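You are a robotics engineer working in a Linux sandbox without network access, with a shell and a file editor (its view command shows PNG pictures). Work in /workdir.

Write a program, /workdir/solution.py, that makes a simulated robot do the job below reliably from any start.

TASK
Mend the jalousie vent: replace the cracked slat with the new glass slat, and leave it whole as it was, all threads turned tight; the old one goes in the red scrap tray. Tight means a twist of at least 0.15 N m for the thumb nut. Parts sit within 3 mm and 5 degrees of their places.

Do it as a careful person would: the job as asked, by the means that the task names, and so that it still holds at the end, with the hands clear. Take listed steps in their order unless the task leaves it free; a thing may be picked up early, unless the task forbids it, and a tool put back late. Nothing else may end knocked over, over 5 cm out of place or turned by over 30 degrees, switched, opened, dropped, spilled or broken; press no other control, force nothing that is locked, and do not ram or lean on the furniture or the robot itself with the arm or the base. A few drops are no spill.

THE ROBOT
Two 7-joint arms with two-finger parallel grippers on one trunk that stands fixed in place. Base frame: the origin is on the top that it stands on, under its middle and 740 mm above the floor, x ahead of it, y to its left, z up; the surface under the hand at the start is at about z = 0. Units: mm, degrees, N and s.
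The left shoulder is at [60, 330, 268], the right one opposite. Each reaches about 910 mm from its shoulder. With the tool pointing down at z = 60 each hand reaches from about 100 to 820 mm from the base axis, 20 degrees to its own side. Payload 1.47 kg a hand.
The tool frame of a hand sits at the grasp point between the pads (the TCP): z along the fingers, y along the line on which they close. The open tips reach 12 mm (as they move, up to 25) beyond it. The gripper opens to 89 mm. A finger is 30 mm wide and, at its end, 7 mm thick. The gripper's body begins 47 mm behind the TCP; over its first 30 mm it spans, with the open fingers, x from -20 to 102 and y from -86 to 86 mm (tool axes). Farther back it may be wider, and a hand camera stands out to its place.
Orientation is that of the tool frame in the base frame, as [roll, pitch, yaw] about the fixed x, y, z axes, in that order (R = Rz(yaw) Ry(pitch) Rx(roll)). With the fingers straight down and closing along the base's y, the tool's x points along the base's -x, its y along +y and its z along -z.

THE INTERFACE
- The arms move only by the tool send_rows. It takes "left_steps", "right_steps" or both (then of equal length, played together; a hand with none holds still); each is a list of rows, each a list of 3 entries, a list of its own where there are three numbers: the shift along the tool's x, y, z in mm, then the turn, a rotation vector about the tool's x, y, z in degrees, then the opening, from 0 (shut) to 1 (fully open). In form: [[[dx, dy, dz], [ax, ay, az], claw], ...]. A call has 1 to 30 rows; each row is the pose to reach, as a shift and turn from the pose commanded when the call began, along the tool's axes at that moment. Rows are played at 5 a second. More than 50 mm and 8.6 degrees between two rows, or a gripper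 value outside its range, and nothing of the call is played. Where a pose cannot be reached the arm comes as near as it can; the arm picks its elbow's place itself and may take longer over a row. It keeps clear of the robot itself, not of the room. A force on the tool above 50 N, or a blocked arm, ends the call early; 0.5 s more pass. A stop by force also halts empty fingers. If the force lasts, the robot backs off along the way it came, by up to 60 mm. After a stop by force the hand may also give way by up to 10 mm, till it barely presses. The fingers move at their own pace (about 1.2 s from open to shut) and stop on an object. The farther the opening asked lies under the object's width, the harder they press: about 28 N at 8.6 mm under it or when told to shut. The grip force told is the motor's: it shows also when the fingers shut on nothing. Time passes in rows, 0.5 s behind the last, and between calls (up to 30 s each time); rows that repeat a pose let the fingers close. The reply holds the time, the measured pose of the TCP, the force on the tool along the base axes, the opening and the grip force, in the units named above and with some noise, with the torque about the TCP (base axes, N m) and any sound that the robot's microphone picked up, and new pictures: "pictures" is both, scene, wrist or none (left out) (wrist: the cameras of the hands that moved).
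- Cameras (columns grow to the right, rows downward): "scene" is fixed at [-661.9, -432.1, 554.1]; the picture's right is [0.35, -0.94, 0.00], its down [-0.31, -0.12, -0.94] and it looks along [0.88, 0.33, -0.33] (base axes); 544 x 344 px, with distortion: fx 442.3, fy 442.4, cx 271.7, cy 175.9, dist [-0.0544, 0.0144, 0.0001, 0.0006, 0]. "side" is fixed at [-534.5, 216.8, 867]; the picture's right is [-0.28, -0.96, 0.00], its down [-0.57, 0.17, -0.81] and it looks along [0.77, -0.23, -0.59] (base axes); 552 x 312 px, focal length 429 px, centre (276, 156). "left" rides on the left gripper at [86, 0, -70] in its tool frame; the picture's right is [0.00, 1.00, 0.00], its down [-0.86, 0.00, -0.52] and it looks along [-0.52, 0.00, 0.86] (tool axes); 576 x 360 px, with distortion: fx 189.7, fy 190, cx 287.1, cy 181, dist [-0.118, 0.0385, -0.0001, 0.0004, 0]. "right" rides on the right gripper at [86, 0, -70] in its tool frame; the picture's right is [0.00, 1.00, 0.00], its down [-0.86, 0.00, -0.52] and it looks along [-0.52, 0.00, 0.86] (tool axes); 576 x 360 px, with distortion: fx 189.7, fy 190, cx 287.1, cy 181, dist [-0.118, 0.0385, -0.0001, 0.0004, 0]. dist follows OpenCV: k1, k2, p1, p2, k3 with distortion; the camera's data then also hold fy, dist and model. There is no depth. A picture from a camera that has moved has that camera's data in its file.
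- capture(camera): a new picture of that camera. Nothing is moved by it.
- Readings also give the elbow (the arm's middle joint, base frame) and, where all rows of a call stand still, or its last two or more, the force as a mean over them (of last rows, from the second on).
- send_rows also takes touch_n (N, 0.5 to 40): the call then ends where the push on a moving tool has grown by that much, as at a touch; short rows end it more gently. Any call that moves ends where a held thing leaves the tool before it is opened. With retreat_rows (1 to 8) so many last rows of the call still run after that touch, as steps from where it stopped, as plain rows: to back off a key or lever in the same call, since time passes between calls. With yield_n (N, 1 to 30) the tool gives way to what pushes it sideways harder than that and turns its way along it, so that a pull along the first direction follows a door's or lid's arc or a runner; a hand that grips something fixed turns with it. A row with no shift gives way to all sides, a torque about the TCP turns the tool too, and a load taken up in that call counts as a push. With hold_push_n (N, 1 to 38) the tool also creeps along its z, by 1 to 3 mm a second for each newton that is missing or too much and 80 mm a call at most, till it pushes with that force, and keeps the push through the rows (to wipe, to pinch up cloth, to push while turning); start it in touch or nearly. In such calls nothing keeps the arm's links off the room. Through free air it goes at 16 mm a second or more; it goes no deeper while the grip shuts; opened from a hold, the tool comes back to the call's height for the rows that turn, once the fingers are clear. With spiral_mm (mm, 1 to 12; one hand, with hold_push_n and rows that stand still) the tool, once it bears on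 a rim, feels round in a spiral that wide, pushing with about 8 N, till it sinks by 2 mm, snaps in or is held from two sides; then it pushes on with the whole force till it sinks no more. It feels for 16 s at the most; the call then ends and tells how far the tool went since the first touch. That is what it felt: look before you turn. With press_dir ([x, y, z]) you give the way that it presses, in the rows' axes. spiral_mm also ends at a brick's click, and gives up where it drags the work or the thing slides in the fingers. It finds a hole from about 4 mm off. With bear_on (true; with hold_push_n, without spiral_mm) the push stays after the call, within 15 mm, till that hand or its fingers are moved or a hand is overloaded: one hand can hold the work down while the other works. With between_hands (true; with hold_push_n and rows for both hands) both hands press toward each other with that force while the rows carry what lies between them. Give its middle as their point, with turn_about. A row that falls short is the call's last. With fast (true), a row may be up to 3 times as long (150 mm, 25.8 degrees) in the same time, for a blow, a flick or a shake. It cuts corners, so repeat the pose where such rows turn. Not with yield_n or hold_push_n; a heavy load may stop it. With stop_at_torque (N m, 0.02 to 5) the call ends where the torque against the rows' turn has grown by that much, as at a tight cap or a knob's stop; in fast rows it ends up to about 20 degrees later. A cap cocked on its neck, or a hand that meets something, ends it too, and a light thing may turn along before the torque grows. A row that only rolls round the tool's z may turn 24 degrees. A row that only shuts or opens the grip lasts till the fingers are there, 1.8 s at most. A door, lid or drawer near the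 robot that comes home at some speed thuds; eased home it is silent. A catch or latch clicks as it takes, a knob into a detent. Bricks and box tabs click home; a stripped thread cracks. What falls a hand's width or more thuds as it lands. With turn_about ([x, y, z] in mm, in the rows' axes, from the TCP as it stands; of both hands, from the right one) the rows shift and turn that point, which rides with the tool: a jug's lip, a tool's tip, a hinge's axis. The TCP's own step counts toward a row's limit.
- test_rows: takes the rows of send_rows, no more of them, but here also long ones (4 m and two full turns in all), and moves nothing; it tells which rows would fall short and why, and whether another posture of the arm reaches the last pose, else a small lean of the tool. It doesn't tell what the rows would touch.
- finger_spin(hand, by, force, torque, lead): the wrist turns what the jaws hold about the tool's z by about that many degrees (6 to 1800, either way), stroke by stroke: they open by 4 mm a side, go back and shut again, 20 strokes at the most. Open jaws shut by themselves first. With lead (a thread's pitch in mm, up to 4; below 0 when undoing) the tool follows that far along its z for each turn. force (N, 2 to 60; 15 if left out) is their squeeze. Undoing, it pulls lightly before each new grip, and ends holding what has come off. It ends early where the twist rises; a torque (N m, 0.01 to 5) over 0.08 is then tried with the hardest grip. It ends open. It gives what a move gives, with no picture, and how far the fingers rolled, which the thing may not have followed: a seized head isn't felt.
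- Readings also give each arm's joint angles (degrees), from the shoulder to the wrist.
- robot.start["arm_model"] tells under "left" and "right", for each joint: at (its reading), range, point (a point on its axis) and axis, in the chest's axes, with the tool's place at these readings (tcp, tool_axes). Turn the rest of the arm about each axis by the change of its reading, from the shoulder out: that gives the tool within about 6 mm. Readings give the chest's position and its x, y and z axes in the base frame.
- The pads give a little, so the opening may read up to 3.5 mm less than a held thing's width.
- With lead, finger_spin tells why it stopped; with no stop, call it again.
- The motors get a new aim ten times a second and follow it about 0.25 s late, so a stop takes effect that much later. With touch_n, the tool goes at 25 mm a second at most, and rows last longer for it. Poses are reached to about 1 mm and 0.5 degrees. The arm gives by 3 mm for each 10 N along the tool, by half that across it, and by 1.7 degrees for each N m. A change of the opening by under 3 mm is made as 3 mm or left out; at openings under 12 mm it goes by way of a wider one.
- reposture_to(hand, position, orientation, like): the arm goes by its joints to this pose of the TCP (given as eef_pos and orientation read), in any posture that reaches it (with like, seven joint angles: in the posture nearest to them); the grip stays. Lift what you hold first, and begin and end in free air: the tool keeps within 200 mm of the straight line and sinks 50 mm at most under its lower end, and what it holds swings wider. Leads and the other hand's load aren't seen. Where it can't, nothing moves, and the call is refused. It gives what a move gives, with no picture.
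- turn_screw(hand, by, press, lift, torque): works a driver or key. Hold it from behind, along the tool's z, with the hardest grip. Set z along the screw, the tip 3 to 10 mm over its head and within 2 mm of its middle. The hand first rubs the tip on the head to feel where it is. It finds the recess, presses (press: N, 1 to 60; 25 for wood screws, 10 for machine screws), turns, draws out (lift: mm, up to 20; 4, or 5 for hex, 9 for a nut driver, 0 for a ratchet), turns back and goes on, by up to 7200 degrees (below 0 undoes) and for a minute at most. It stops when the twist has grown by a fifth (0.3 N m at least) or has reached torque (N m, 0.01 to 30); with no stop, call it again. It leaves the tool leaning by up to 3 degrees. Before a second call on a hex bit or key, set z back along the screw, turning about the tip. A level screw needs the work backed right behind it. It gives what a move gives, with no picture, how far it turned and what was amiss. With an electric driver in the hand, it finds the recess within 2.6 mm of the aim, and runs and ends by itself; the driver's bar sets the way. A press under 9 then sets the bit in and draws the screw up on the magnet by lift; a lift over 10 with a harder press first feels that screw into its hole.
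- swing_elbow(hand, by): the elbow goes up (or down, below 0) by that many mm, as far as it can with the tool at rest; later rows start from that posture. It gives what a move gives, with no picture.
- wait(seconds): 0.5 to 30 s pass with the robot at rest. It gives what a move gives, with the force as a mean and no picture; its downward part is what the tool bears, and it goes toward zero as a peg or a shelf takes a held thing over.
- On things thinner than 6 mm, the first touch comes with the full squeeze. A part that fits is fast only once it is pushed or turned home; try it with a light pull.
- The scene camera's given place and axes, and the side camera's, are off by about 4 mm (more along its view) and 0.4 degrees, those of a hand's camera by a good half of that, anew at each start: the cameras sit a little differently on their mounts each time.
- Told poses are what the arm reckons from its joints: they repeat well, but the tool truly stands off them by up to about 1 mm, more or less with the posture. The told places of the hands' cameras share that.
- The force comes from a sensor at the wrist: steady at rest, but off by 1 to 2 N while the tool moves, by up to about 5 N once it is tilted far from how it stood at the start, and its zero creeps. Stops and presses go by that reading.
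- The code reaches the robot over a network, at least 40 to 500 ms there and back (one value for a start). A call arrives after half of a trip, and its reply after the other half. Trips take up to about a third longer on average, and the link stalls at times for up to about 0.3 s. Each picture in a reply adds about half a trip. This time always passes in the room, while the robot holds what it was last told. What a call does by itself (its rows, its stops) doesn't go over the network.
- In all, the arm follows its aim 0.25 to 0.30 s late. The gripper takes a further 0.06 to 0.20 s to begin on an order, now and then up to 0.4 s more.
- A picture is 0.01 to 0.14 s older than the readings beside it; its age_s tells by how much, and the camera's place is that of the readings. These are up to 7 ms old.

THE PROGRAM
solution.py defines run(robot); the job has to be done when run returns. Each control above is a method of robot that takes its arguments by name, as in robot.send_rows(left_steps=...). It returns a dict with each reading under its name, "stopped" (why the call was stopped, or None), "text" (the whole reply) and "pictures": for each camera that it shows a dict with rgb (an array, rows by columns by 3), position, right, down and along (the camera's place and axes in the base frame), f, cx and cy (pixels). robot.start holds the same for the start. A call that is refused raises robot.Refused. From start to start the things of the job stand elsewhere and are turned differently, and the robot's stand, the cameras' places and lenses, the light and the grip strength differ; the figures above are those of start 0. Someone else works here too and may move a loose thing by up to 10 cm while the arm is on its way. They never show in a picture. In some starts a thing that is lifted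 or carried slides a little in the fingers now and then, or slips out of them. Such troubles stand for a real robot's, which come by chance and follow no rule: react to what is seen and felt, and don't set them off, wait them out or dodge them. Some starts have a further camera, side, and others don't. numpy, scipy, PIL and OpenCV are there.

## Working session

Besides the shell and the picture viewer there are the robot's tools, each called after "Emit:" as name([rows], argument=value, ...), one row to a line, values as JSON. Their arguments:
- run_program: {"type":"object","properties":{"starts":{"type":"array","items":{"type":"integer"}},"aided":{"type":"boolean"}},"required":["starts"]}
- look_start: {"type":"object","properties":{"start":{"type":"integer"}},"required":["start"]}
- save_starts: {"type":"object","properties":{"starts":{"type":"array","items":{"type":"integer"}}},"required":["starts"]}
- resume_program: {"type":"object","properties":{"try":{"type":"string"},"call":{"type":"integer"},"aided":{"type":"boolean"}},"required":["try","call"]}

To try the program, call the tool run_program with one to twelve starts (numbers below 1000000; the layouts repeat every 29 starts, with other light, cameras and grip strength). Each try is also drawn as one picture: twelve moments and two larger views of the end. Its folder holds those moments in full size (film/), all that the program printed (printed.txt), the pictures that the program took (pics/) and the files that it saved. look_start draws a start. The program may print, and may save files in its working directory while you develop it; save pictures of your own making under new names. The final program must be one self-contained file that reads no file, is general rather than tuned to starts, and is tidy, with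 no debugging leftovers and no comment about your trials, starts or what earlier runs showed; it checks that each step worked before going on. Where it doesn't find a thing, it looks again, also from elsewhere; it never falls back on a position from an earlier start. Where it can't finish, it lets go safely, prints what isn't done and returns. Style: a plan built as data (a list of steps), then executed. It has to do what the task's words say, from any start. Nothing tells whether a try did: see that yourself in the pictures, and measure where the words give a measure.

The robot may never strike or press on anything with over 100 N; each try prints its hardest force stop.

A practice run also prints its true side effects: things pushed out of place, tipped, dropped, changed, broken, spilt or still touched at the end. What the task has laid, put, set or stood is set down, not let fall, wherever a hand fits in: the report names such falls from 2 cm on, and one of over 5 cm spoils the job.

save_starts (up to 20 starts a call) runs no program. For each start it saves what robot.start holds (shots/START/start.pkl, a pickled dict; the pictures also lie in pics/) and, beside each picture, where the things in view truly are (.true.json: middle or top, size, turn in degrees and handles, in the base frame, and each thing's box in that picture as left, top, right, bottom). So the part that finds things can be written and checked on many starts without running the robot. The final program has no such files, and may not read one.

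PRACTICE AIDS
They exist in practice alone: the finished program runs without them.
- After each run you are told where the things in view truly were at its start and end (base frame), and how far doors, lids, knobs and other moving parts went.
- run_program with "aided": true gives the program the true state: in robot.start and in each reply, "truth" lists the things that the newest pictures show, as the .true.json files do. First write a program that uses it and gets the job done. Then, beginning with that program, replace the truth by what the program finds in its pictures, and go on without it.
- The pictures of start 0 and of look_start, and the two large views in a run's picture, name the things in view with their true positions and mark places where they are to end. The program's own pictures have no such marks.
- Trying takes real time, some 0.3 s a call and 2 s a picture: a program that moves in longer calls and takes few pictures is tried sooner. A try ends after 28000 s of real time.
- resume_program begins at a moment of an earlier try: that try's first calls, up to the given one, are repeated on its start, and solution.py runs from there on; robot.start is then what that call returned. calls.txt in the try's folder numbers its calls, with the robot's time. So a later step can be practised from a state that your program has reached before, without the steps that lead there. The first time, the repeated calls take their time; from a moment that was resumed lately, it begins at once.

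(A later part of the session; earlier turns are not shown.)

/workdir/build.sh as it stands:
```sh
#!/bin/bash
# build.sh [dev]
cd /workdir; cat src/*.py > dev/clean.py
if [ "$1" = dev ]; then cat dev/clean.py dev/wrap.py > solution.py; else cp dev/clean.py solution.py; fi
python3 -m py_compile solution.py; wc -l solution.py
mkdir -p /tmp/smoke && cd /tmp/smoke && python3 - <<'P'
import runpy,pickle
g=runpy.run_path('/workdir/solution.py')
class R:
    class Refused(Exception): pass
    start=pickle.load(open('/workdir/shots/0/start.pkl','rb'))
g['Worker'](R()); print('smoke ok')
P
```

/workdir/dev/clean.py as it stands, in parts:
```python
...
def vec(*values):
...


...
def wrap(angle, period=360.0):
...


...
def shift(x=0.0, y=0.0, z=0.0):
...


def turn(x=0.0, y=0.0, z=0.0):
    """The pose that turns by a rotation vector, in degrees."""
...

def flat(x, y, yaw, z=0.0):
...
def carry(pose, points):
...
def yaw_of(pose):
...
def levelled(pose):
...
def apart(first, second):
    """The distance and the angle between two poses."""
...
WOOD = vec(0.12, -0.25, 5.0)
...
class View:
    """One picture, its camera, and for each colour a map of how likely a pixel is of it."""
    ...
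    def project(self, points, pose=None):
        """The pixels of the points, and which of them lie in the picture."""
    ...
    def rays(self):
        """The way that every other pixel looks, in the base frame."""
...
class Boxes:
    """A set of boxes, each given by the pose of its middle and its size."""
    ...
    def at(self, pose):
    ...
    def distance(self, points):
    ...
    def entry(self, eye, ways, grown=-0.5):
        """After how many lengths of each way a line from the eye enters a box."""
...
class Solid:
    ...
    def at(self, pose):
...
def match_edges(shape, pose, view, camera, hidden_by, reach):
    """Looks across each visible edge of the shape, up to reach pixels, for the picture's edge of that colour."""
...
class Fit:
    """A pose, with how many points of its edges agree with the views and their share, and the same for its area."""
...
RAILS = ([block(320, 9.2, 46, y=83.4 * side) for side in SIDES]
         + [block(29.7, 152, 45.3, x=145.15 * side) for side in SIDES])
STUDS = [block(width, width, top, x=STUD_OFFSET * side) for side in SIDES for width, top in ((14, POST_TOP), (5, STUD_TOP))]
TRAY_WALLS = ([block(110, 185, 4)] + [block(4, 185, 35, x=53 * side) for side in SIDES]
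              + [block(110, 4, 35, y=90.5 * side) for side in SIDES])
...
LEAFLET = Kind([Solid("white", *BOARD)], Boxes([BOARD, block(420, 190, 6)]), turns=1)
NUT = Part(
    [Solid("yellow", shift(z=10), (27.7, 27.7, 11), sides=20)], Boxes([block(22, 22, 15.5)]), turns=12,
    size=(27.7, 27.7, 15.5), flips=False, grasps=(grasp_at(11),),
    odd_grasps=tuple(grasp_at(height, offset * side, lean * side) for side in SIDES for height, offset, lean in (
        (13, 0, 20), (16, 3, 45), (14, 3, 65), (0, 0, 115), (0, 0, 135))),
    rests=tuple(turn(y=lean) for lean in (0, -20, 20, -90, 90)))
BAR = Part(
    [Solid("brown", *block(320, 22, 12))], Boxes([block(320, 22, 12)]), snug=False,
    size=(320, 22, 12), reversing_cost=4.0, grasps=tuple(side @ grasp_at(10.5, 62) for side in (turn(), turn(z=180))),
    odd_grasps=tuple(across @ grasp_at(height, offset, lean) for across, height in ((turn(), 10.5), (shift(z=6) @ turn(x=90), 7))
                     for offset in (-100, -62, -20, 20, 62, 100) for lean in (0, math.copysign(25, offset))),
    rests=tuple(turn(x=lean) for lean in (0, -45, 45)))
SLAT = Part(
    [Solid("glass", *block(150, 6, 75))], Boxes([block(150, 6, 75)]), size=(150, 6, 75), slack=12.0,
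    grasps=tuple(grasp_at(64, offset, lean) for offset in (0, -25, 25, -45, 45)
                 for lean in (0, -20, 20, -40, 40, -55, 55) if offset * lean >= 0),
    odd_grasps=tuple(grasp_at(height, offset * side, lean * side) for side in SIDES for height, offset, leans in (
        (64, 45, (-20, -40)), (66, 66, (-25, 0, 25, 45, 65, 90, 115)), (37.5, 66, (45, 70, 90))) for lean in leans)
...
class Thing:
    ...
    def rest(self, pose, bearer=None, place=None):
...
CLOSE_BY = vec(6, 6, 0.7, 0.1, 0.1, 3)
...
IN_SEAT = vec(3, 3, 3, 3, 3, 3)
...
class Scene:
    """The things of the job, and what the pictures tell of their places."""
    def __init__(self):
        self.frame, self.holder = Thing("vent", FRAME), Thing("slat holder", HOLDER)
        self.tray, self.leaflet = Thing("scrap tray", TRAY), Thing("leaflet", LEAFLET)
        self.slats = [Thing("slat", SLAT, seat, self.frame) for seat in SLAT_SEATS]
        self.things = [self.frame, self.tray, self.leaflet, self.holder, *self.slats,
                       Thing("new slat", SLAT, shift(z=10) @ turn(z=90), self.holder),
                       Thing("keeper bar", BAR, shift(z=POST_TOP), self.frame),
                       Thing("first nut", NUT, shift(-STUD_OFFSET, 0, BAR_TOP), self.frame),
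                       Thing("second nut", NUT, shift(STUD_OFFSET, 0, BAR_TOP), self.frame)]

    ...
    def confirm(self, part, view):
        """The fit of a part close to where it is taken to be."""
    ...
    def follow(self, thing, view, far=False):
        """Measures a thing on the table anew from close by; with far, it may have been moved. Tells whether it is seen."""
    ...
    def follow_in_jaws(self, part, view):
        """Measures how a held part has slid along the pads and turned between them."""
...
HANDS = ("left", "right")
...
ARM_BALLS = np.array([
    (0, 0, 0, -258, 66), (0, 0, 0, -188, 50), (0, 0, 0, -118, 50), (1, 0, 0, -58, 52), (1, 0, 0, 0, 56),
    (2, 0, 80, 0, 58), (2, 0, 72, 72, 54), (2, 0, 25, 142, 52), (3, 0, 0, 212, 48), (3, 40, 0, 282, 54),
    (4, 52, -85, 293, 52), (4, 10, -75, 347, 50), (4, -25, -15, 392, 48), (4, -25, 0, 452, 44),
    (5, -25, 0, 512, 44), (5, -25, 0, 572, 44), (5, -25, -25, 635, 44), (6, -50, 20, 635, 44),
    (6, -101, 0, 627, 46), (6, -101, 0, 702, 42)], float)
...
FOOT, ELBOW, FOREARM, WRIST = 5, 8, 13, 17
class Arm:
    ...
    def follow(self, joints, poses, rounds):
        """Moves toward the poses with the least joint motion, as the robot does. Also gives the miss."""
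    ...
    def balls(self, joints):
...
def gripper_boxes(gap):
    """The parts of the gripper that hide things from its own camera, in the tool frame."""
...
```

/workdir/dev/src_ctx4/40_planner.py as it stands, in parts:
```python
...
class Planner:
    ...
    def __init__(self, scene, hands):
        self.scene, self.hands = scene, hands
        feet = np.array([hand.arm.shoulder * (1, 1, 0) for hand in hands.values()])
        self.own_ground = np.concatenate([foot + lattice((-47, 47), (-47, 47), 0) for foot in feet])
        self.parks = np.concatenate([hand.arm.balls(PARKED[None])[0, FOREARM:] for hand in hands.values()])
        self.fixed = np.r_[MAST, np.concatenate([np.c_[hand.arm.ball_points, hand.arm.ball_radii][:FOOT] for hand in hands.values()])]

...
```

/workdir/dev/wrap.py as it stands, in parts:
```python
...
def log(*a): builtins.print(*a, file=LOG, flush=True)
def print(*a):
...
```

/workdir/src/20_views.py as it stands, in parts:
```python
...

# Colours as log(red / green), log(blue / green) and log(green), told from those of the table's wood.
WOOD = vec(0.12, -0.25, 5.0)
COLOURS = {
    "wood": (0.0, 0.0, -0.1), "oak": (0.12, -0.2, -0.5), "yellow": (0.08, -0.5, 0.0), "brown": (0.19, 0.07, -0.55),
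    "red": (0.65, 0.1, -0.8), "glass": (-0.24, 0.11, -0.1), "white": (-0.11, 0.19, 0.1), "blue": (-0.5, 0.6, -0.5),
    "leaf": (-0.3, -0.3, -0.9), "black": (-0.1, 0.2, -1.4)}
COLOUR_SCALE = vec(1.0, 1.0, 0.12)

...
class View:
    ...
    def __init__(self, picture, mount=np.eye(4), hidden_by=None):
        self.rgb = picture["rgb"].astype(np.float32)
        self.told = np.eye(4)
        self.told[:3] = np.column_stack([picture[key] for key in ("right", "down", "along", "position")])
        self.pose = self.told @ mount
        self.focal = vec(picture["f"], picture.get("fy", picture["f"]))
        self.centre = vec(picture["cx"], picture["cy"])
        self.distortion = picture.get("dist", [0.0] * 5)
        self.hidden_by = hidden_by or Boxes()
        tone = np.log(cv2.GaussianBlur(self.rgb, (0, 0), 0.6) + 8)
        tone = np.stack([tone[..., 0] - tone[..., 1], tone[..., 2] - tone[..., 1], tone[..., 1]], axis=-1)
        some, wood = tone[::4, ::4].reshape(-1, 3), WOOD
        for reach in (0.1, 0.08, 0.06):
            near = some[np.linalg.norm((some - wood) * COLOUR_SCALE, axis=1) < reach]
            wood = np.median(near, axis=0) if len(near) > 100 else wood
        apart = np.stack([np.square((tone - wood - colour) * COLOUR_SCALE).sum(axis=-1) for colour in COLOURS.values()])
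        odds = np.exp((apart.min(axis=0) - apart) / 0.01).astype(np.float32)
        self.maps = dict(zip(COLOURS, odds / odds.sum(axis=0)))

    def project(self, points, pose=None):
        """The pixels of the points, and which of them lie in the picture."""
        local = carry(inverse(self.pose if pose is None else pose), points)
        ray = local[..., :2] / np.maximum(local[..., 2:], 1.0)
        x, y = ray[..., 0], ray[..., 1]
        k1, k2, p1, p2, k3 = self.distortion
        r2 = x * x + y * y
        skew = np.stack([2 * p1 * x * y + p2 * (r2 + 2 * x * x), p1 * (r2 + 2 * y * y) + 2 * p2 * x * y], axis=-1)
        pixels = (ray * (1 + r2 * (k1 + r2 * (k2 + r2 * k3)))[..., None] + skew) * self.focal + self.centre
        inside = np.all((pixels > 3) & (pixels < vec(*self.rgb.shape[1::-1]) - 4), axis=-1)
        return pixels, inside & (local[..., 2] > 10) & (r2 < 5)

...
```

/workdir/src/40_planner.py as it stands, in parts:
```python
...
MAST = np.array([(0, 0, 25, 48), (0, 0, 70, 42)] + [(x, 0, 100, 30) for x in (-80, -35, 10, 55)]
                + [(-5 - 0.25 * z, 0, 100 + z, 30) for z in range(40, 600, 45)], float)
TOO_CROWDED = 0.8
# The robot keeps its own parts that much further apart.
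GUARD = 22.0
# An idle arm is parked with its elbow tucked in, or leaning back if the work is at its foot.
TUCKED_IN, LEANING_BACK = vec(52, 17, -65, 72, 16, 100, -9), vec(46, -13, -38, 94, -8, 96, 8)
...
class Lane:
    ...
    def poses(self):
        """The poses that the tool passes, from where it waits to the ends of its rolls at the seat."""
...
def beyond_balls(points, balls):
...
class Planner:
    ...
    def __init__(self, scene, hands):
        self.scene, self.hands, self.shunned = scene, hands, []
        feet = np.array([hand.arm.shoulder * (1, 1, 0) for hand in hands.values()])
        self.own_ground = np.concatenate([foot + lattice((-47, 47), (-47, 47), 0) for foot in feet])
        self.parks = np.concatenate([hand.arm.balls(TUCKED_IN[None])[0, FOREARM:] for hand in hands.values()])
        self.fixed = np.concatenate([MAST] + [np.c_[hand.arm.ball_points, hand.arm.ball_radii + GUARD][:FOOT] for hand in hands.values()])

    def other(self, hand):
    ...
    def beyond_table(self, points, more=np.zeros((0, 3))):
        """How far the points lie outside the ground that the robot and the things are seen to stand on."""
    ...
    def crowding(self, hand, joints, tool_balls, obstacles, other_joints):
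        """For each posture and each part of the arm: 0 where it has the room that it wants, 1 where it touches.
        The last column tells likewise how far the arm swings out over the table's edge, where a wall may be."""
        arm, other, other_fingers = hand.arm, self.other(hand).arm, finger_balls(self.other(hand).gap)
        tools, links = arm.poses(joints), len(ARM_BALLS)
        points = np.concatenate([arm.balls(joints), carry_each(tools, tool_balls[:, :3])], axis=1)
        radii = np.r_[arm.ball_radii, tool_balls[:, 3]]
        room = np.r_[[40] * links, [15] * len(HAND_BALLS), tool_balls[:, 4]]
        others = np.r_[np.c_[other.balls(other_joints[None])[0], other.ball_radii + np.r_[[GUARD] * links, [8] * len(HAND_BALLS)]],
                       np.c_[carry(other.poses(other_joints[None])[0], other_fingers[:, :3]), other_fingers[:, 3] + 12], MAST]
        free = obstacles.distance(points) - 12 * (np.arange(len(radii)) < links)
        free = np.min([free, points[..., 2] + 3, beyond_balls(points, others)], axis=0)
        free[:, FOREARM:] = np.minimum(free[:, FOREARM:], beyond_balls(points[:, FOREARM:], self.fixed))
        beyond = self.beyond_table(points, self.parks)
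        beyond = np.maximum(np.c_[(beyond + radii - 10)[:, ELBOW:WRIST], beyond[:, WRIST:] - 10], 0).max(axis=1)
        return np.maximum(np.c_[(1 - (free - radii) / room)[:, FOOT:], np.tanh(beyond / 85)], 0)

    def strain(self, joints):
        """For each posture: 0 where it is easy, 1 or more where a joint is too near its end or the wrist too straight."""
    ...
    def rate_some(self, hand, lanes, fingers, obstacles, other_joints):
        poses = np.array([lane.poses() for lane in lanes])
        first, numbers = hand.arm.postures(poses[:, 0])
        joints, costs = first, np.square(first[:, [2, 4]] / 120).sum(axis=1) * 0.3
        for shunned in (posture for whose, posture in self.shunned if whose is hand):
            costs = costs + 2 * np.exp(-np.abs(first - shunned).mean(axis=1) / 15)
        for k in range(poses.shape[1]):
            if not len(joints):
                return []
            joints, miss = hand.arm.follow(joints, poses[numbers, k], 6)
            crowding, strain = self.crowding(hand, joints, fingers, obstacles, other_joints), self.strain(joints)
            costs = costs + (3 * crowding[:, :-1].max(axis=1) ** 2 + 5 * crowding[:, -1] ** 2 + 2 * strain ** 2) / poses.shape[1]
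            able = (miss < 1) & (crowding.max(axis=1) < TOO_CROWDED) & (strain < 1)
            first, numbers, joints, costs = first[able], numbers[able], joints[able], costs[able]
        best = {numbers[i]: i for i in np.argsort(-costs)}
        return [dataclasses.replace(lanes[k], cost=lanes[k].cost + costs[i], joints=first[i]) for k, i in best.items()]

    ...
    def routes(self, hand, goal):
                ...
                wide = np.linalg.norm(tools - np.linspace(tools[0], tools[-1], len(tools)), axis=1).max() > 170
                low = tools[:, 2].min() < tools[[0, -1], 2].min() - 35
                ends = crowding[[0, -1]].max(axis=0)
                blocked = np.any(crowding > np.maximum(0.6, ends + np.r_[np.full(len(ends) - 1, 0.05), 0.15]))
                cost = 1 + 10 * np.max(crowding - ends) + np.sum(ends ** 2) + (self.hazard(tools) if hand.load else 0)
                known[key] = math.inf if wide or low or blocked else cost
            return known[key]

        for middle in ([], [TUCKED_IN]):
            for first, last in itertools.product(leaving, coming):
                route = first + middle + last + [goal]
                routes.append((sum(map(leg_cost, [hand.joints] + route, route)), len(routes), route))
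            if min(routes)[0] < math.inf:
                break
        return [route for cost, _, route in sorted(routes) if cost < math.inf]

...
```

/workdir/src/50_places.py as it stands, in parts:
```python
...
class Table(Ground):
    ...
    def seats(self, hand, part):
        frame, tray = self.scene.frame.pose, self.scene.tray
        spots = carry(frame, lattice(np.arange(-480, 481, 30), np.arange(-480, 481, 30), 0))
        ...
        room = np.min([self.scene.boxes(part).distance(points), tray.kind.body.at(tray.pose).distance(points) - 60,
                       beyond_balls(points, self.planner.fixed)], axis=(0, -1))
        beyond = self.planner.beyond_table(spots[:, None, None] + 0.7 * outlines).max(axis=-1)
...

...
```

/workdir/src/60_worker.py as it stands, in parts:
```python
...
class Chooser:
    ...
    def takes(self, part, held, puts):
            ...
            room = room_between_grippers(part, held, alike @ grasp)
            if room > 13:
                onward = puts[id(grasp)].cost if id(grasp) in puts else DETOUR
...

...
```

```bash
cd /workdir && python3 dev/t_why.py "11:first nut" | tail -2
```

```text
right crowd 1.33 ball 26/43 strain 1.38 miss 0.0 sweep 48 [106.  35. -37.  85.  22.  67. 127.] [0. 0.]
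right crowd 1.33 ball 26/43 strain 1.12 miss 0.0 sweep 48 [112.  38. -46.  85.  29.  69. 123.] [0. 0.]
```

```bash
cd /workdir && python3 - <<'P'
p='/workdir/src/40_planner.py'; s=open(p).read()
s=s.replace("# The robot keeps its own parts that much further apart.\nGUARD = 22.0\n","# How far the robot keeps each ball of an arm and its hand from its other parts.\nGUARD = np.r_[[22] * len(ARM_BALLS), 6, 6, 9, 9, 22, 14, 5]\n")
s=s.replace("np.c_[hand.arm.ball_points, hand.arm.ball_radii + GUARD][:FOOT]","np.c_[hand.arm.ball_points, hand.arm.ball_radii][:FOOT]")
a=s.index("        others = np.r_[np.c_[other.balls"); b=s.index("        beyond = self.beyond_table(points, self.parks)")
s=s[:a]+'''        others = np.r_[np.c_[other.balls(other_joints[None])[0], other.ball_radii + 4 * (np.arange(len(GUARD)) >= FOOT)],
                       np.c_[carry(other.poses(other_joints[None])[0], other_fingers[:, :3]), other_fingers[:, 3]]]
        robot = beyond_balls(points, others)
        robot[:, FOREARM:] = np.minimum(robot[:, FOREARM:], beyond_balls(points[:, FOREARM:], self.fixed[:FOOT]))
        free = np.min([robot - np.r_[GUARD, [14] * len(tool_balls)], beyond_balls(points, MAST), points[..., 2] + 3,
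                       obstacles.distance(points) - 12 * (np.arange(len(radii)) < links)], axis=0)
'''+s[b:]
s=s.replace("beyond_balls(points[:, FOREARM:], self.fixed[:FOOT])","beyond_balls(points[:, FOREARM:], np.c_[arm.ball_points, arm.ball_radii][:FOOT])")
s=s.replace("costs = costs + 2 * np.exp(-np.abs(first - shunned).mean(axis=1) / 15)","costs = costs + (1.5 + sweeps[numbers] / 100) * np.exp(-np.abs(first - shunned).mean(axis=1) / 15)")
s=s.replace("        poses = np.array([lane.poses() for lane in lanes])\n","        poses, sweeps = np.array([lane.poses() for lane in lanes]), np.array([lane.sweep for lane in lanes])\n")
open(p,'w').write(s)
p='/workdir/src/50_places.py'; s=open(p).read()
s=s.replace("beyond_balls(points, self.planner.fixed)], axis","beyond_balls(points, self.planner.fixed) - 20], axis")
open(p,'w').write(s)
p='/workdir/src/32_hand.py'; s=open(p).read()
open(p,'w').write(s)
p='/workdir/src/60_worker.py'; s=open(p).read()
s=s.replace("if room > 13:","if room > 16:")
open(p,'w').write(s)
P
./build.sh && python3 dev/t_plan.py 11 19 1 4 13 26 8 17| cut -c1-140
```

```text
1793 solution.py
smoke ok
11 23s 31 v1.9 v1.0 R3/1s96 R1/1 R0/2 R0/0b52 L1/0 R0/0 R0/3s96 R0/1
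19  5s 6 v2.0 v1.0 FAIL undo the first thumb nut: there is no clear way for the right arm
 1 28s 35 v1.0 v1.0 L1/1 L1/1 L0/2 OVER[ 6. 20.][-51. -20.]3.9,1.5 L0/1b52 L0/0 L0/0 L0/1 L0/1
 4 29s 34 v1.0 v1.0 L1/1 R1/1 R0/1 OVER[31. 20.][51. 20.]0.9,1.2 L1/1b52 R0/1 R0/0 L0/1 R0/1
13 32s 38 v1.0 v1.0 R1/1 R1/1 L0/1 OVER[-0. -0.][36. 40.]3.8,1.3 L0/1b52 R0/0 L0/0 R0/1 R0/1
26 35s 38 v1.0 v1.0 L1/1 L1/1 R0/1 OVER[-0. -0.][-45.   0.]2.1,2.6 R0/0b52 L1/0 L0/0 L0/1 L0/1
 8 19s 35 v3.4 v1.0 L1/1 L1/1 L0/5 R0/0b52 R0/0 L3/0 L0/1 L0/1
17 22s 40 v1.9 v1.3 L1/1 R1/1 L0/2 R0/0b52 R0/0 L0/0 L0/1 R0/1
```

```bash
cd /workdir && python3 - <<'P'
p='/workdir/src/40_planner.py'; s=open(p).read()
s=s.replace('''        for middle in ([], [TUCKED_IN]):
''','''        detours = (hand.joints + goal) / 2 + np.random.default_rng(len(self.shunned)).normal(0, 20, (40, 7))
        for middle in [[], [TUCKED_IN]] + [[detour] for detour in detours[self.strain(detours) < 1]]:
''')
open(p,'w').write(s)
P
./build.sh && python3 dev/t_plan.py 19 20| cut -c1-140; cat dev/maps.py | head -20
```

```text
1794 solution.py
smoke ok
19 23s 32 v2.0 v1.0 R1/1 R1/1 R0/1 R0/0b52 L0/0 R0/0 R0/1 R0/1
20 22s 35 v2.2 v1.0 L1/1 L1/1 L0/2 R0/0b52 R0/0 L0/0 L0/1 L0/1
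# maps.py run:tag:colour ... : picture with last fit, and colour map
import sys; sys.path.insert(0,'/workdir/dev')
from vis import *
rows=[]
for a in sys.argv[1:]:
    r,t,c=a.split(':'); l=[l for l in load(r) if l['tag']==t][0]; v=logview(l)
    im=v.rgb[:,:,::-1].astype(np.uint8); m=cv2.cvtColor((v.maps[c]*255).astype(np.uint8),cv2.COLOR_GRAY2BGR)
    rows.append(cv2.resize(np.vstack([im,m]),(432,540),interpolation=cv2.INTER_AREA))
cv2.imwrite('/workdir/view/m.png',np.hstack(rows))
```

```bash
cd /workdir && cat > dev/vis.py <<'P'
import pickle,sys,time,glob,os,json
os.environ['OMP_NUM_THREADS']='1'; os.environ['OPENBLAS_NUM_THREADS']='1'
sys.path.insert(0,'/workdir/dev'); sys.path.insert(0,'/workdir')
from mont import mont
from lay2 import truth
exec(open('/workdir/dev/clean.py').read())
np.set_printoptions(precision=2,suppress=True,linewidth=170)
def toolpose(r,h):
    T=np.eye(4); T[:3,:3]=Rotation.from_euler('xyz',r[h+'_orientation'],degrees=True).as_matrix(); T[:3,3]=r[h+'_eef_pos']; return T
def logview(l,mount=np.eye(4)):
    h=l['cam']
    hb=gripper_boxes(l['read'][h+'_finger_gap']).at(toolpose(l['read'],h)) if h in('left','right') else None
    v=View(l['pic'],mount,hb)
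    if 'camera' in l: v.pose=l['camera']
    return v
def draw(v,items,mount=np.eye(4),sc=2,reach=2,hb=Boxes()):
    im=cv2.resize(v.rgb[:,:,::-1].astype(np.uint8),None,fx=sc,fy=sc,interpolation=cv2.INTER_CUBIC)
    for shape,pose in items:
        pts,found,out,w=match_edges(shape,pose,v,v.pose@mount,hb,reach)
        px=v.project(carry(pose,pts),v.pose@mount)[0]
        for p,f,o,ww in zip(px,found,out,w):
            c=(0,255,0) if ww>.3 and abs((p-f)@o)<1 else (0,0,255) if ww>.3 else (255,0,255)
            cv2.circle(im,tuple(np.rint(((p+.5)*sc-.5)*16).astype(int)),16,c,-1,cv2.LINE_AA,4)
    return im
def load(r):
    L=pickle.load(open(f'/workdir/runs/{r}/log.pkl','rb'))
    for l in L:
        if 'camera' not in l:
            if l.get('fits'): l['camera']=l['fits'][-1]['camera']
            elif l.get('jaws'): l['camera']=l['jaws']['camera']
    return L
P
python3 - <<'P'
import sys; sys.path.insert(0,'/workdir/dev')
from vis import *
L=load('015_start37'); l=L[12]; print(len(L),[(t['name'],t.get('centre',t.get('top')),t['size'],t['yaw'],t.get('tilt')) for t in l['truth']])
print(sorted(os.listdir('shots/0/pics')), pickle.load(open('shots/0/start.pkl','rb')).keys())
P
```

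```text
54 [('jalousie frame', [209.0, -184.0, 53.0], [320.0, 180.0, 106.0], -70.0, 0), ('glass slat', [181.0, -108.0, 44.0], [6.0, 150.0, 75.0], -70.0, 31), ('glass slat', [200.0, -160.0, 44.0], [6.0, 150.0, 75.0], -70.0, 31), ('glass slat', [115.0, 123.0, 48.0], [6.0, 150.0, 75.0], -32.0, 0), ('glass slat', [238.0, -263.0, 44.0], [6.0, 150.0, 75.0], -70.0, 31), ('keeper bar', [209.0, -184.0, 87.0], [320.0, 22.0, 12.0], -70.0, 0), ('thumb nut', [409.0, -206.0, 67.0], [28.0, 28.0, 16.0], 170.0, 0), ('thumb nut', [259.0, -320.0, 100.0], [28.0, 28.0, 16.0], -70.0, 0), ('cracked slat', [219.0, -211.0, 44.0], [6.0, 150.0, 75.0], -70.0, 31), ('red scrap tray', [470.0, -468.0, 4.0], [104.0, 180.0], -59.0, None), ('leaflet', [521.0, -44.0, 133.0], [420.0, 193.0, 265.0], -30.0, 0), ('scrap tray', [470.0, -468.0, 18.0], [115.0, 190.0, 35.0], -59.0, 0), ('slat holder', [115.0, 123.0, 17.0], [70.0, 100.0, 34.0], -32.0, 0)]
['000_left.json', '000_left.png', '000_left.true.json', '000_right.json', '000_right.png', '000_right.true.json', '000_scene.json', '000_scene.png', '000_scene.true.json', '000_side.json', '000_side.png', '000_side.true.json'] dict_keys(['stopped', 'text', 'time_s', 'left_eef_pos', 'left_orientation', 'left_wrist_force', 'left_moment', 'left_finger_gap', 'left_grip_force', 'left_joint angles', 'left_elbow', 'right_eef_pos', 'right_orientation', 'right_wrist_force', 'right_moment', 'right_finger_gap', 'right_grip_force', 'right_joint angles', 'right_elbow', 'chest position', 'chest axes', 'pictures', 'arm_model'])
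```

```bash
cd /workdir && cat > dev/col_data.py <<'P'
import sys; sys.path.insert(0,'/workdir/dev')
from vis import *
CL=['yellow','brown','red','glass','white','blue','wood','rest']
def features(rgb):
    tone=np.log(cv2.GaussianBlur(rgb.astype(np.float32),(0,0),0.6)+8)
    tone=np.stack([tone[...,0]-tone[...,1],tone[...,2]-tone[...,1],tone[...,1]],-1)
    some,wood=tone[::4,::4].reshape(-1,3),WOOD
    for reach in (0.1,0.08,0.06):
        near=some[np.linalg.norm((some-wood)*vec(1,1,.12),axis=1)<reach]
        wood=np.median(near,axis=0) if len(near)>100 else wood
    return tone-wood,wood
def boxes_of(T):
    B={k:[] for k in CL}; fr=[t for t in T if t['name']=='jalousie frame']; F=None
    if fr:
        F=flat(*fr[0]['centre'][:2],fr[0]['yaw'])
        for m,s in RAILS: B['white'].append((F@m@shift(z=s[2]/2-2),vec(s[0],s[1],4))); B['rest'].append((F@m@shift(z=-2),s-vec(0,0,4)))
        B['rest']+=Boxes(STUDS).at(F).boxes
    for t in T:
        c,n,tilt=t.get('centre'),t['name'],t.get('tilt')
        if c is None or n=='red scrap tray': continue
        P=flat(*c[:2],t['yaw'],c[2])
        if n=='keeper bar':
            if tilt>2: return None
            B['brown'].append((P,vec(320,22,12)))
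        elif n=='thumb nut':
            if tilt>8: return None
            B['yellow']+=[(P@shift(z=2)@turn(z=a),vec(25,12,11)) for a in (0,45,90,135)]
        elif n in('glass slat','cracked slat'):
            if tilt>2:
                if F is None: return None
                P=F@turn(y=30.9); P[:3,3]=c
                if abs(tilt-31)>2 or abs(wrap(t['yaw']-fr[0]['yaw'],180))>2: B['rest'].append((shift(*c),vec(150,150,100))); continue
            B['glass' if n=='glass slat' else 'rest'].append((P,vec(6,150,75)))
        elif n=='scrap tray': B['red']+=Boxes(TRAY_WALLS).at(levelled(P)).boxes
        elif n=='slat holder': B['wood'].append((P,vec(70,100,34)))
        elif n=='leaflet': B['rest']+=LEAFLET.body.at(levelled(P)).boxes
    return B
def one(r):
    rng=np.random.default_rng(1); X=[]
    L=[l for l in load(r) if l.get('truth')]
    for l in L[:2]+L[2::2]:
        B=boxes_of(l['truth'])
        if B is None: continue
        v=logview(l); f,wood=features(v.rgb); f=f[::2,::2]; eye,rays=v.pose[:3,3],v.rays()
        D=np.stack([Boxes(B[k]).entry(eye,rays,0) for k in CL]+[v.hidden_by.entry(eye,rays,3)])
        lab=D.argmin(0); lab[D.min(0)>4000]=9
        for k in range(10):
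            if k in(7,8): continue
            m=cv2.erode((lab==k).astype(np.uint8),np.ones((3,3) if k<9 else (9,9),np.uint8))>0
            if k<9: m&=D.min(0)<(520 if 'camera' in l else 0) if l['cam'] in HANDS else False
            idx=np.argwhere(m)
            if not len(idx): continue
            idx=idx[rng.choice(len(idx),min(len(idx),120 if k<9 else 500),replace=False)]
            X.append(np.c_[f[tuple(idx.T)],np.full(len(idx),k),np.full(len(idx),int(r.split('start')[1])+1000*int(r[:3]))])
    return np.concatenate(X) if X else np.zeros((0,5))
if __name__=='__main__':
    from multiprocessing import Pool
    runs=[os.path.basename(os.path.dirname(p)) for pat in sys.argv[2:] for p in sorted(glob.glob(f'runs/{pat}_*/log.pkl'))]
    X=np.concatenate(Pool(2).map(one,runs)); np.save(sys.argv[1],X); print(len(runs),X.shape,np.bincount(X[:,3].astype(int)))
P
time python3 dev/col_data.py dev/colX.npy 009 011 015 && python3 - <<'P'
import numpy as np, cv2
X=np.load('/workdir/dev/colX.npy')
col={0:(0,200,255),1:(30,60,160),2:(0,0,255),3:(120,200,0),4:(200,200,200),6:(255,0,255),9:(90,60,40)}
ims=[]
for a,b,sa,sb,oa,ob in((0,1,380,260,230,330),(0,2,380,130,230,400)):
    im=np.zeros((560,620,3),np.float32)
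    for k in (9,6,4,3,2,1,0):
        x=X[X[:,3]==k]; H=np.zeros((560,620),np.float32)
        np.add.at(H,(np.clip(560-(x[:,b]*sb+ob),0,559).astype(int),np.clip(x[:,a]*sa+oa,0,619).astype(int)),1)
        H=np.clip(cv2.GaussianBlur(H,(0,0),1)*(1.2 if k!=9 else 1.5),0,.85)[...,None]; im=im*(1-H)+H*np.array(col[k])
    ims.append(im)
cv2.imwrite('/workdir/view/m.png',np.hstack(ims))
P
```

```text
21 (344483, 5) [ 20802  24661   7303  30628  30865      0  15724      0      0 214500]
real	1m7.856s
user	1m59.580s
sys	0m3.326s
[ WARN:0@0.174] global loadsave.cpp:1063 imwrite_ Unsupported depth image for selected encoder is fallbacked to CV_8U.
```

View /workdir/view/m.png

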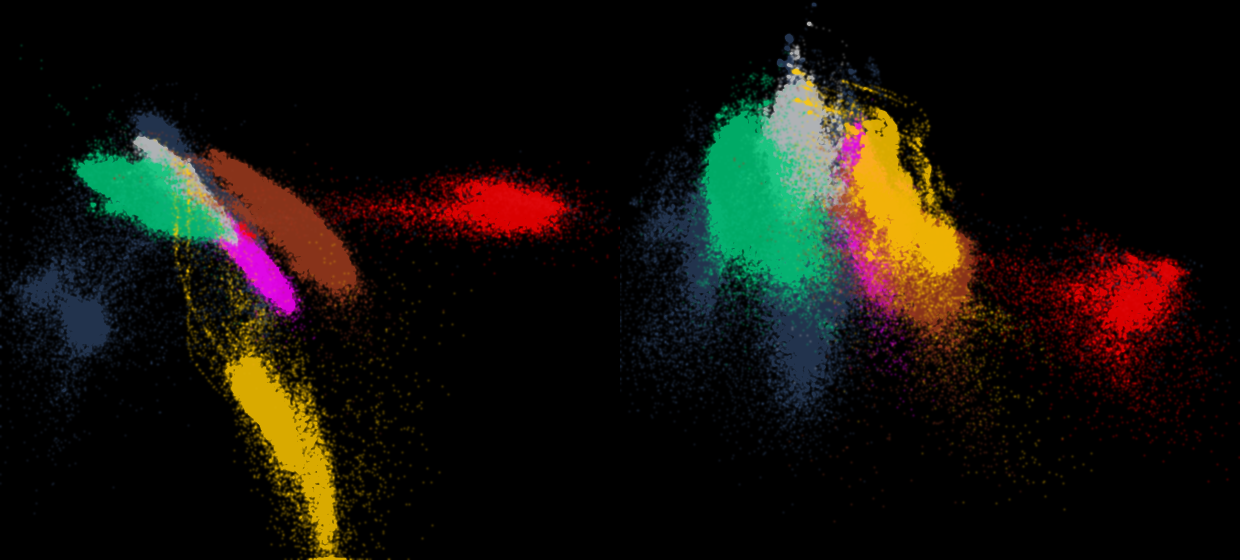

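```bash
cd /workdir && cat > dev/col_fit.py <<'P'
import numpy as np,sys
from scipy.optimize import minimize
X=np.concatenate([np.load(a) for a in sys.argv[1:]]); rng=np.random.default_rng(0); X=X[rng.choice(len(X),120000,replace=False)]
S=np.array([1,1,.12]); F=X[:,:3]*S; y=X[:,3].astype(int)
init={'yellow':[(.08,-.5,0),(.15,-.9,-.4),(-.08,-.3,.4)],'brown':[(.19,.07,-.55),(.28,-.08,-.8),(.05,.25,-.1)],'red':[(.65,.1,-.8)],
'glass':[(-.24,.11,-.1),(-.15,.05,-.3),(-.2,.2,.3)],'white':[(-.11,.19,.1),(-.08,.14,-.4)],'blue':[(-.5,.6,-.5)],
'other':[(0,0,-.1),(.12,-.2,-.5),(-.05,.08,-.2),(-.3,-.3,-.9),(-.1,.2,-1.4),(-.45,-.1,-.5),(.06,-.1,-.6)]}
names=list(init); cls=np.concatenate([[i]*len(v) for i,v in enumerate(init.values())]); P0=np.concatenate([v for v in init.values()])*S
allow=np.zeros((len(X),len(cls)),bool)
for lab,c in((0,0),(1,1),(2,2),(3,3),(4,4),(6,6),(9,6)): allow[np.ix_(y==lab,cls==c)]=True
notwood=(y==9)&(np.linalg.norm(F,axis=1)>.1); allow[np.ix_(notwood,(cls==4)|(cls==5))]=True
W=np.where(y==9,1.,np.where(y==4,1.,2.))
def prob(P,T):
    d=((F[:,None]-P)**2).sum(2); e=np.exp((d.min(1,keepdims=True)-d)/T); return e/e.sum(1,keepdims=True)
def report(P,T):
    p=prob(P,T); ok=(p*allow).sum(1)>.5
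    out=[]
    for lab in(0,1,2,3,4,6,9):
        per=[ok[(y==lab)&(X[:,4]==r)].mean() for r in np.unique(X[:,4]) if ((y==lab)&(X[:,4]==r)).sum()>30]; out.append('%d:%.2f/%.2f'%(lab,ok[y==lab].mean(),min(per)))
    print(' '.join(out))
T=.005
def loss(p):
    P=p.reshape(-1,3); q=prob(P,T); a=(q*allow).sum(1); L=-(W*np.log(a+.03)).sum()
    g=(q*allow-q*a[:,None])*(W/(a+.03))[:,None]
    G=-2/T*(g.T@F-g.sum(0)[:,None]*P); lam=15000*np.where(cls==5,100,1)[:,None]
    return L+(lam*(P-P0)**2).sum(),(G+2*lam*(P-P0)).ravel()
report(P0,T); P=minimize(loss,P0.ravel(),jac=True,method='L-BFGS-B',options=dict(maxiter=120)).x.reshape(-1,3); P=np.round(P/S,2); report(P*S,T)
for i,n in enumerate(names): print('    "%s": [%s],'%(n,', '.join('(%g, %g, %g)'%(a+0,b+0,round(c,1)+0) for a,b,c in P[cls==i])))
report(np.c_[P[:,:2],P[:,2].round(1)]*S,T)
P
time python3 dev/col_fit.py dev/colX.npy
```

```text
0:0.96/0.90 1:0.91/0.81 2:0.92/0.03 3:0.93/0.90 4:0.56/0.36 6:0.99/0.98 9:0.96/0.94
0:0.96/0.90 1:0.96/0.88 2:0.94/0.03 3:0.95/0.92 4:0.94/0.88 6:0.99/0.97 9:0.99/0.97
    "yellow": [(0.08, -0.5, 0.2), (0.15, -0.9, -0.4), (-0.03, -0.27, 0.3)],
    "brown": [(0.18, 0.07, -0.6), (0.24, -0.1, -1), (0.05, 0.25, -0.1)],
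    "red": [(0.56, 0.09, -0.8)],
    "glass": [(-0.25, 0.1, -0.2), (-0.18, 0.01, -0.2), (-0.27, 0.13, 0.3)],
    "white": [(-0.11, 0.23, 0.5), (-0.09, 0.17, 0.3)],
    "blue": [(-0.5, 0.6, -0.5)],
    "other": [(0.01, 0, 0.4), (0.08, -0.2, -0.5), (0, 0.02, 0.4), (-0.28, -0.3, -0.9), (-0.13, 0.15, -1.7), (-0.38, -0.05, -0.7), (0.03, -0.16, -0.6)],
0:0.96/0.90 1:0.96/0.88 2:0.94/0.03 3:0.95/0.92 4:0.94/0.88 6:0.99/0.97 9:0.99/0.97
real	0m12.456s
user	0m19.985s
sys	0m1.058s
```

```bash
cd /workdir && sed -i 's/notwood=(y==9)&(np.linalg.norm(F,axis=1)>.1)/notwood=(y==9)\&(np.linalg.norm(F[:,:2],axis=1)>.14)/' dev/col_fit.py && python3 dev/col_fit.py dev/colX.npy > /tmp/col.txt; cat /tmp/col.txt; python3 - <<'P'
p='/workdir/src/20_views.py'; s=open(p).read()
a=s.index("COLOURS = {"); b=s.index("COLOUR_SCALE")
rows=[l.rstrip() for l in open('/tmp/col.txt') if l.startswith('    "')]
rows[-1]=rows[-1].rstrip(',')+'}'
s=s[:a]+"COLOURS = {\n"+"\n".join(rows)+"\n"+s[b:]
a=s.index("        apart = np.stack("); b=s.index("    def project")
s=s[:a]+'''        tone = ((tone - wood) * COLOUR_SCALE).reshape(-1, 3)
        misses = np.array([spatial.distance.cdist(np.multiply(shades, COLOUR_SCALE), tone, "sqeuclidean").min(axis=0)
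                           for shades in COLOURS.values()], np.float32).reshape(len(COLOURS), *self.rgb.shape[:2])
        odds = np.exp((misses.min(axis=0) - misses) / 0.005)
        self.maps = dict(zip(COLOURS, odds / odds.sum(axis=0)))

'''+s[b:]
s=s.replace("# Colours as log(red / green), log(blue / green) and log(green), told from those of the table's wood.","# The shades of each colour as log(red / green), log(blue / green) and log(green), told from those of the table's wood.")
open(p,'w').write(s)
P
./build.sh; cat > dev/t_fits.py <<'P'
# replays logged fits with the current code
import sys; sys.path.insert(0,'/workdir/dev')
from vis import *
NAMES={'vent':'jalousie frame','scrap tray':'red scrap tray','first nut':'thumb nut','second nut':'thumb nut','new slat':'glass slat','slat holder':'slat holder'}
class H: pass
def rebuild(things,tool=None):
    sc=Scene(); h=H(); h.pose=tool; sc.slats[2].name='cracked slat'; by={t.name:t for t in sc.things}
    for t,(n,local,b) in zip(sc.things,things):
        t.local,t.bearer=local,(h if b in HANDS else by.get(b))
    return sc,h
def err(T,thing,pose):
    c=[t for t in T if t['name']==NAMES.get(thing.name,thing.name)]
    if not c: return np.full(4,np.nan)
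    mid=carry(pose,(0,0,{NUT:8,BAR:6,SLAT:37.5}.get(thing.kind,0))); t=min(c,key=lambda t:np.linalg.norm(np.subtract(t['centre'],mid)))
    e=np.r_[mid-t['centre'],wrap(yaw_of(pose)-t['yaw'],90)*(thing.kind is not NUT)]
    if not isinstance(thing.kind,Part): e[2]=0
    return e
def one(r):
    out=[]; things=None
    for l in load(r):
        if l['cam'] not in HANDS or not l.get('truth'): continue
        tool=toolpose(l['read'],l['cam']); v=None
        for f in l.get('fits',[])[:1]:
            things=f['things']; seat=np.array_equal(f['spread'],IN_SEAT)
            if not(seat or np.array_equal(f['spread'],CLOSE_BY)): continue
            sc,h=rebuild(things,tool); t=sc[f['name']]; v=logview(l); e0=err(l['truth'],t,t.pose if seat else f['start']); t0=time.time()
            if seat:
                if np.abs(e0).max()>6: continue
                g=sc.confirm(t,v); pose=g.pose
            else:
                got=[]; real=Fit.convincing
                Fit.convincing=property(lambda s:got.append(s) or real.fget(s))
                t.local=f['start']; sc.follow(t,v,far=len(l['fits'])>1 or np.abs(e0).max()>3); Fit.convincing=real; g=got[-1]; pose=g.pose
            out.append((r,l['tag'],t.name.replace('first ','').replace('second ','')+(' seat' if seat else ''),e0,err(l['truth'],t,f['pose']),err(l['truth'],t,pose),g.support,g.fill,g.area,g.convincing,time.time()-t0))
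        j=l.get('jaws')
        if j and things:
            sc,h=rebuild(things,tool); t=sc[j['name']]; h.pose=j['tool']
            for o in sc.things:
                if o.bearer is h and o is not t: o.rest(None)
            t.rest(j['before'],h); v=v or logview(l); got=[]; real=Fit.convincing; t0=time.time()
            Fit.convincing=property(lambda s:got.append(s) or real.fget(s)); sc.follow_in_jaws(t,v); Fit.convincing=real; g=got[-1]
            out.append((r,l['tag'],t.name.split()[-1]+' jaws',err(l['truth'],t,j['before']),err(l['truth'],t,j['after']),err(l['truth'],t,t.pose),g.support,g.fill,g.area,g.convincing,time.time()-t0))
    return out
if __name__=='__main__':
    from multiprocessing import Pool
    runs=[os.path.basename(os.path.dirname(p)) for pat in sys.argv[1:] for p in sorted(glob.glob(f'runs/{pat}*/log.pkl'))]
    R=sum(Pool(2).map(one,runs,1),[]); pickle.dump(R,open('/tmp/fits.pkl','wb'))
    for n in sorted({r[2] for r in R}):
        S=[r for r in R if r[2]==n]; q=lambda k:np.nanpercentile([np.linalg.norm(r[k][:3]) for r in S],(50,90,100)).round(1); m=lambda k:np.percentile([r[k] for r in S],(0,10,50)).round(2)
        print('%-18s n%3d conv%3d start%s old%s new%s sup%s fill%s area%d t%.1f'%(n,len(S),sum(r[9] for r in S),q(3),q(4),q(5),m(6),m(7),min(r[8] for r in S),np.mean([r[10] for r in S])))
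P
time timeout 570 python3 dev/t_fits.py 015
```

```text
0:0.96/0.90 1:0.91/0.81 2:0.92/0.03 3:0.93/0.90 4:0.56/0.36 6:0.99/0.98 9:0.95/0.92
0:0.96/0.90 1:0.96/0.89 2:0.94/0.03 3:0.94/0.92 4:0.93/0.85 6:0.99/0.98 9:0.98/0.97
    "yellow": [(0.08, -0.5, 0.2), (0.15, -0.9, -0.4), (-0.03, -0.27, 0.3)],
    "brown": [(0.17, 0.08, -0.6), (0.24, -0.1, -1), (0.06, 0.24, -0.2)],
    "red": [(0.54, 0.09, -0.8)],
    "glass": [(-0.26, 0.1, -0.2), (-0.18, 0.01, -0.3), (-0.27, 0.13, 0.3)],
    "white": [(-0.11, 0.22, 0.5), (-0.1, 0.17, 0.5)],
    "blue": [(-0.5, 0.6, -0.5)],
    "other": [(0.01, 0, 0.3), (0.08, -0.2, -0.6), (0, 0.04, 0.3), (-0.28, -0.3, -0.9), (-0.11, 0.15, -1.7), (-0.38, -0.05, -0.7), (0.02, -0.15, -0.7)],
0:0.96/0.90 1:0.96/0.89 2:0.94/0.03 3:0.95/0.92 4:0.93/0.84 6:0.99/0.97 9:0.98/0.97
1800 solution.py
smoke okmultiprocessing.pool.RemoteTraceback: 
"""
Traceback (most recent call last):
  File "/workdir/dev/t_fits.py", line 26, in one
    sc,h=rebuild(things,tool); t=sc[f['name']]; v=logview(l); e0=err(l['truth'],t,t.pose if seat else f['start']); t0=time.time()
                                                                 ~~~^^^^^^^^^^^^^^^^^^^^^^^^^^^^^^^^^^^^^^^^^^^^^
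  File "/workdir/dev/t_fits.py", line 14, in err
    mid=carry(pose,(0,0,{NUT:8,BAR:6,SLAT:37.5}.get(thing.kind,0))); t=min(c,key=lambda t:np.linalg.norm(np.subtract(t['centre'],mid)))
                                                                       ~~~^^^^^^^^^^^^^^^^^^^^^^^^^^^^^^^^^^^^^^^^^^^^^^^^^^^^^^^^^^^^^
  File "/workdir/dev/t_fits.py", line 14, in <lambda>
    mid=carry(pose,(0,0,{NUT:8,BAR:6,SLAT:37.5}.get(thing.kind,0))); t=min(c,key=lambda t:np.linalg.norm(np.subtract(t['centre'],mid)))
                                                                                                                     ~^^^^^^^^^^
KeyError: 'centre'
"""

The above exception was the direct cause of the following exception:

Traceback (most recent call last):
  File "/workdir/dev/t_fits.py", line 47, in <module>
    R=sum(Pool(2).map(one,runs,1),[]); pickle.dump(R,open('/tmp/fits.pkl','wb'))
          ~~~~~~~~~~~^^^^^^^^^^^^
KeyError: 'centre'

real	0m31.128s
user	0m55.284s
sys	0m1.003s
```

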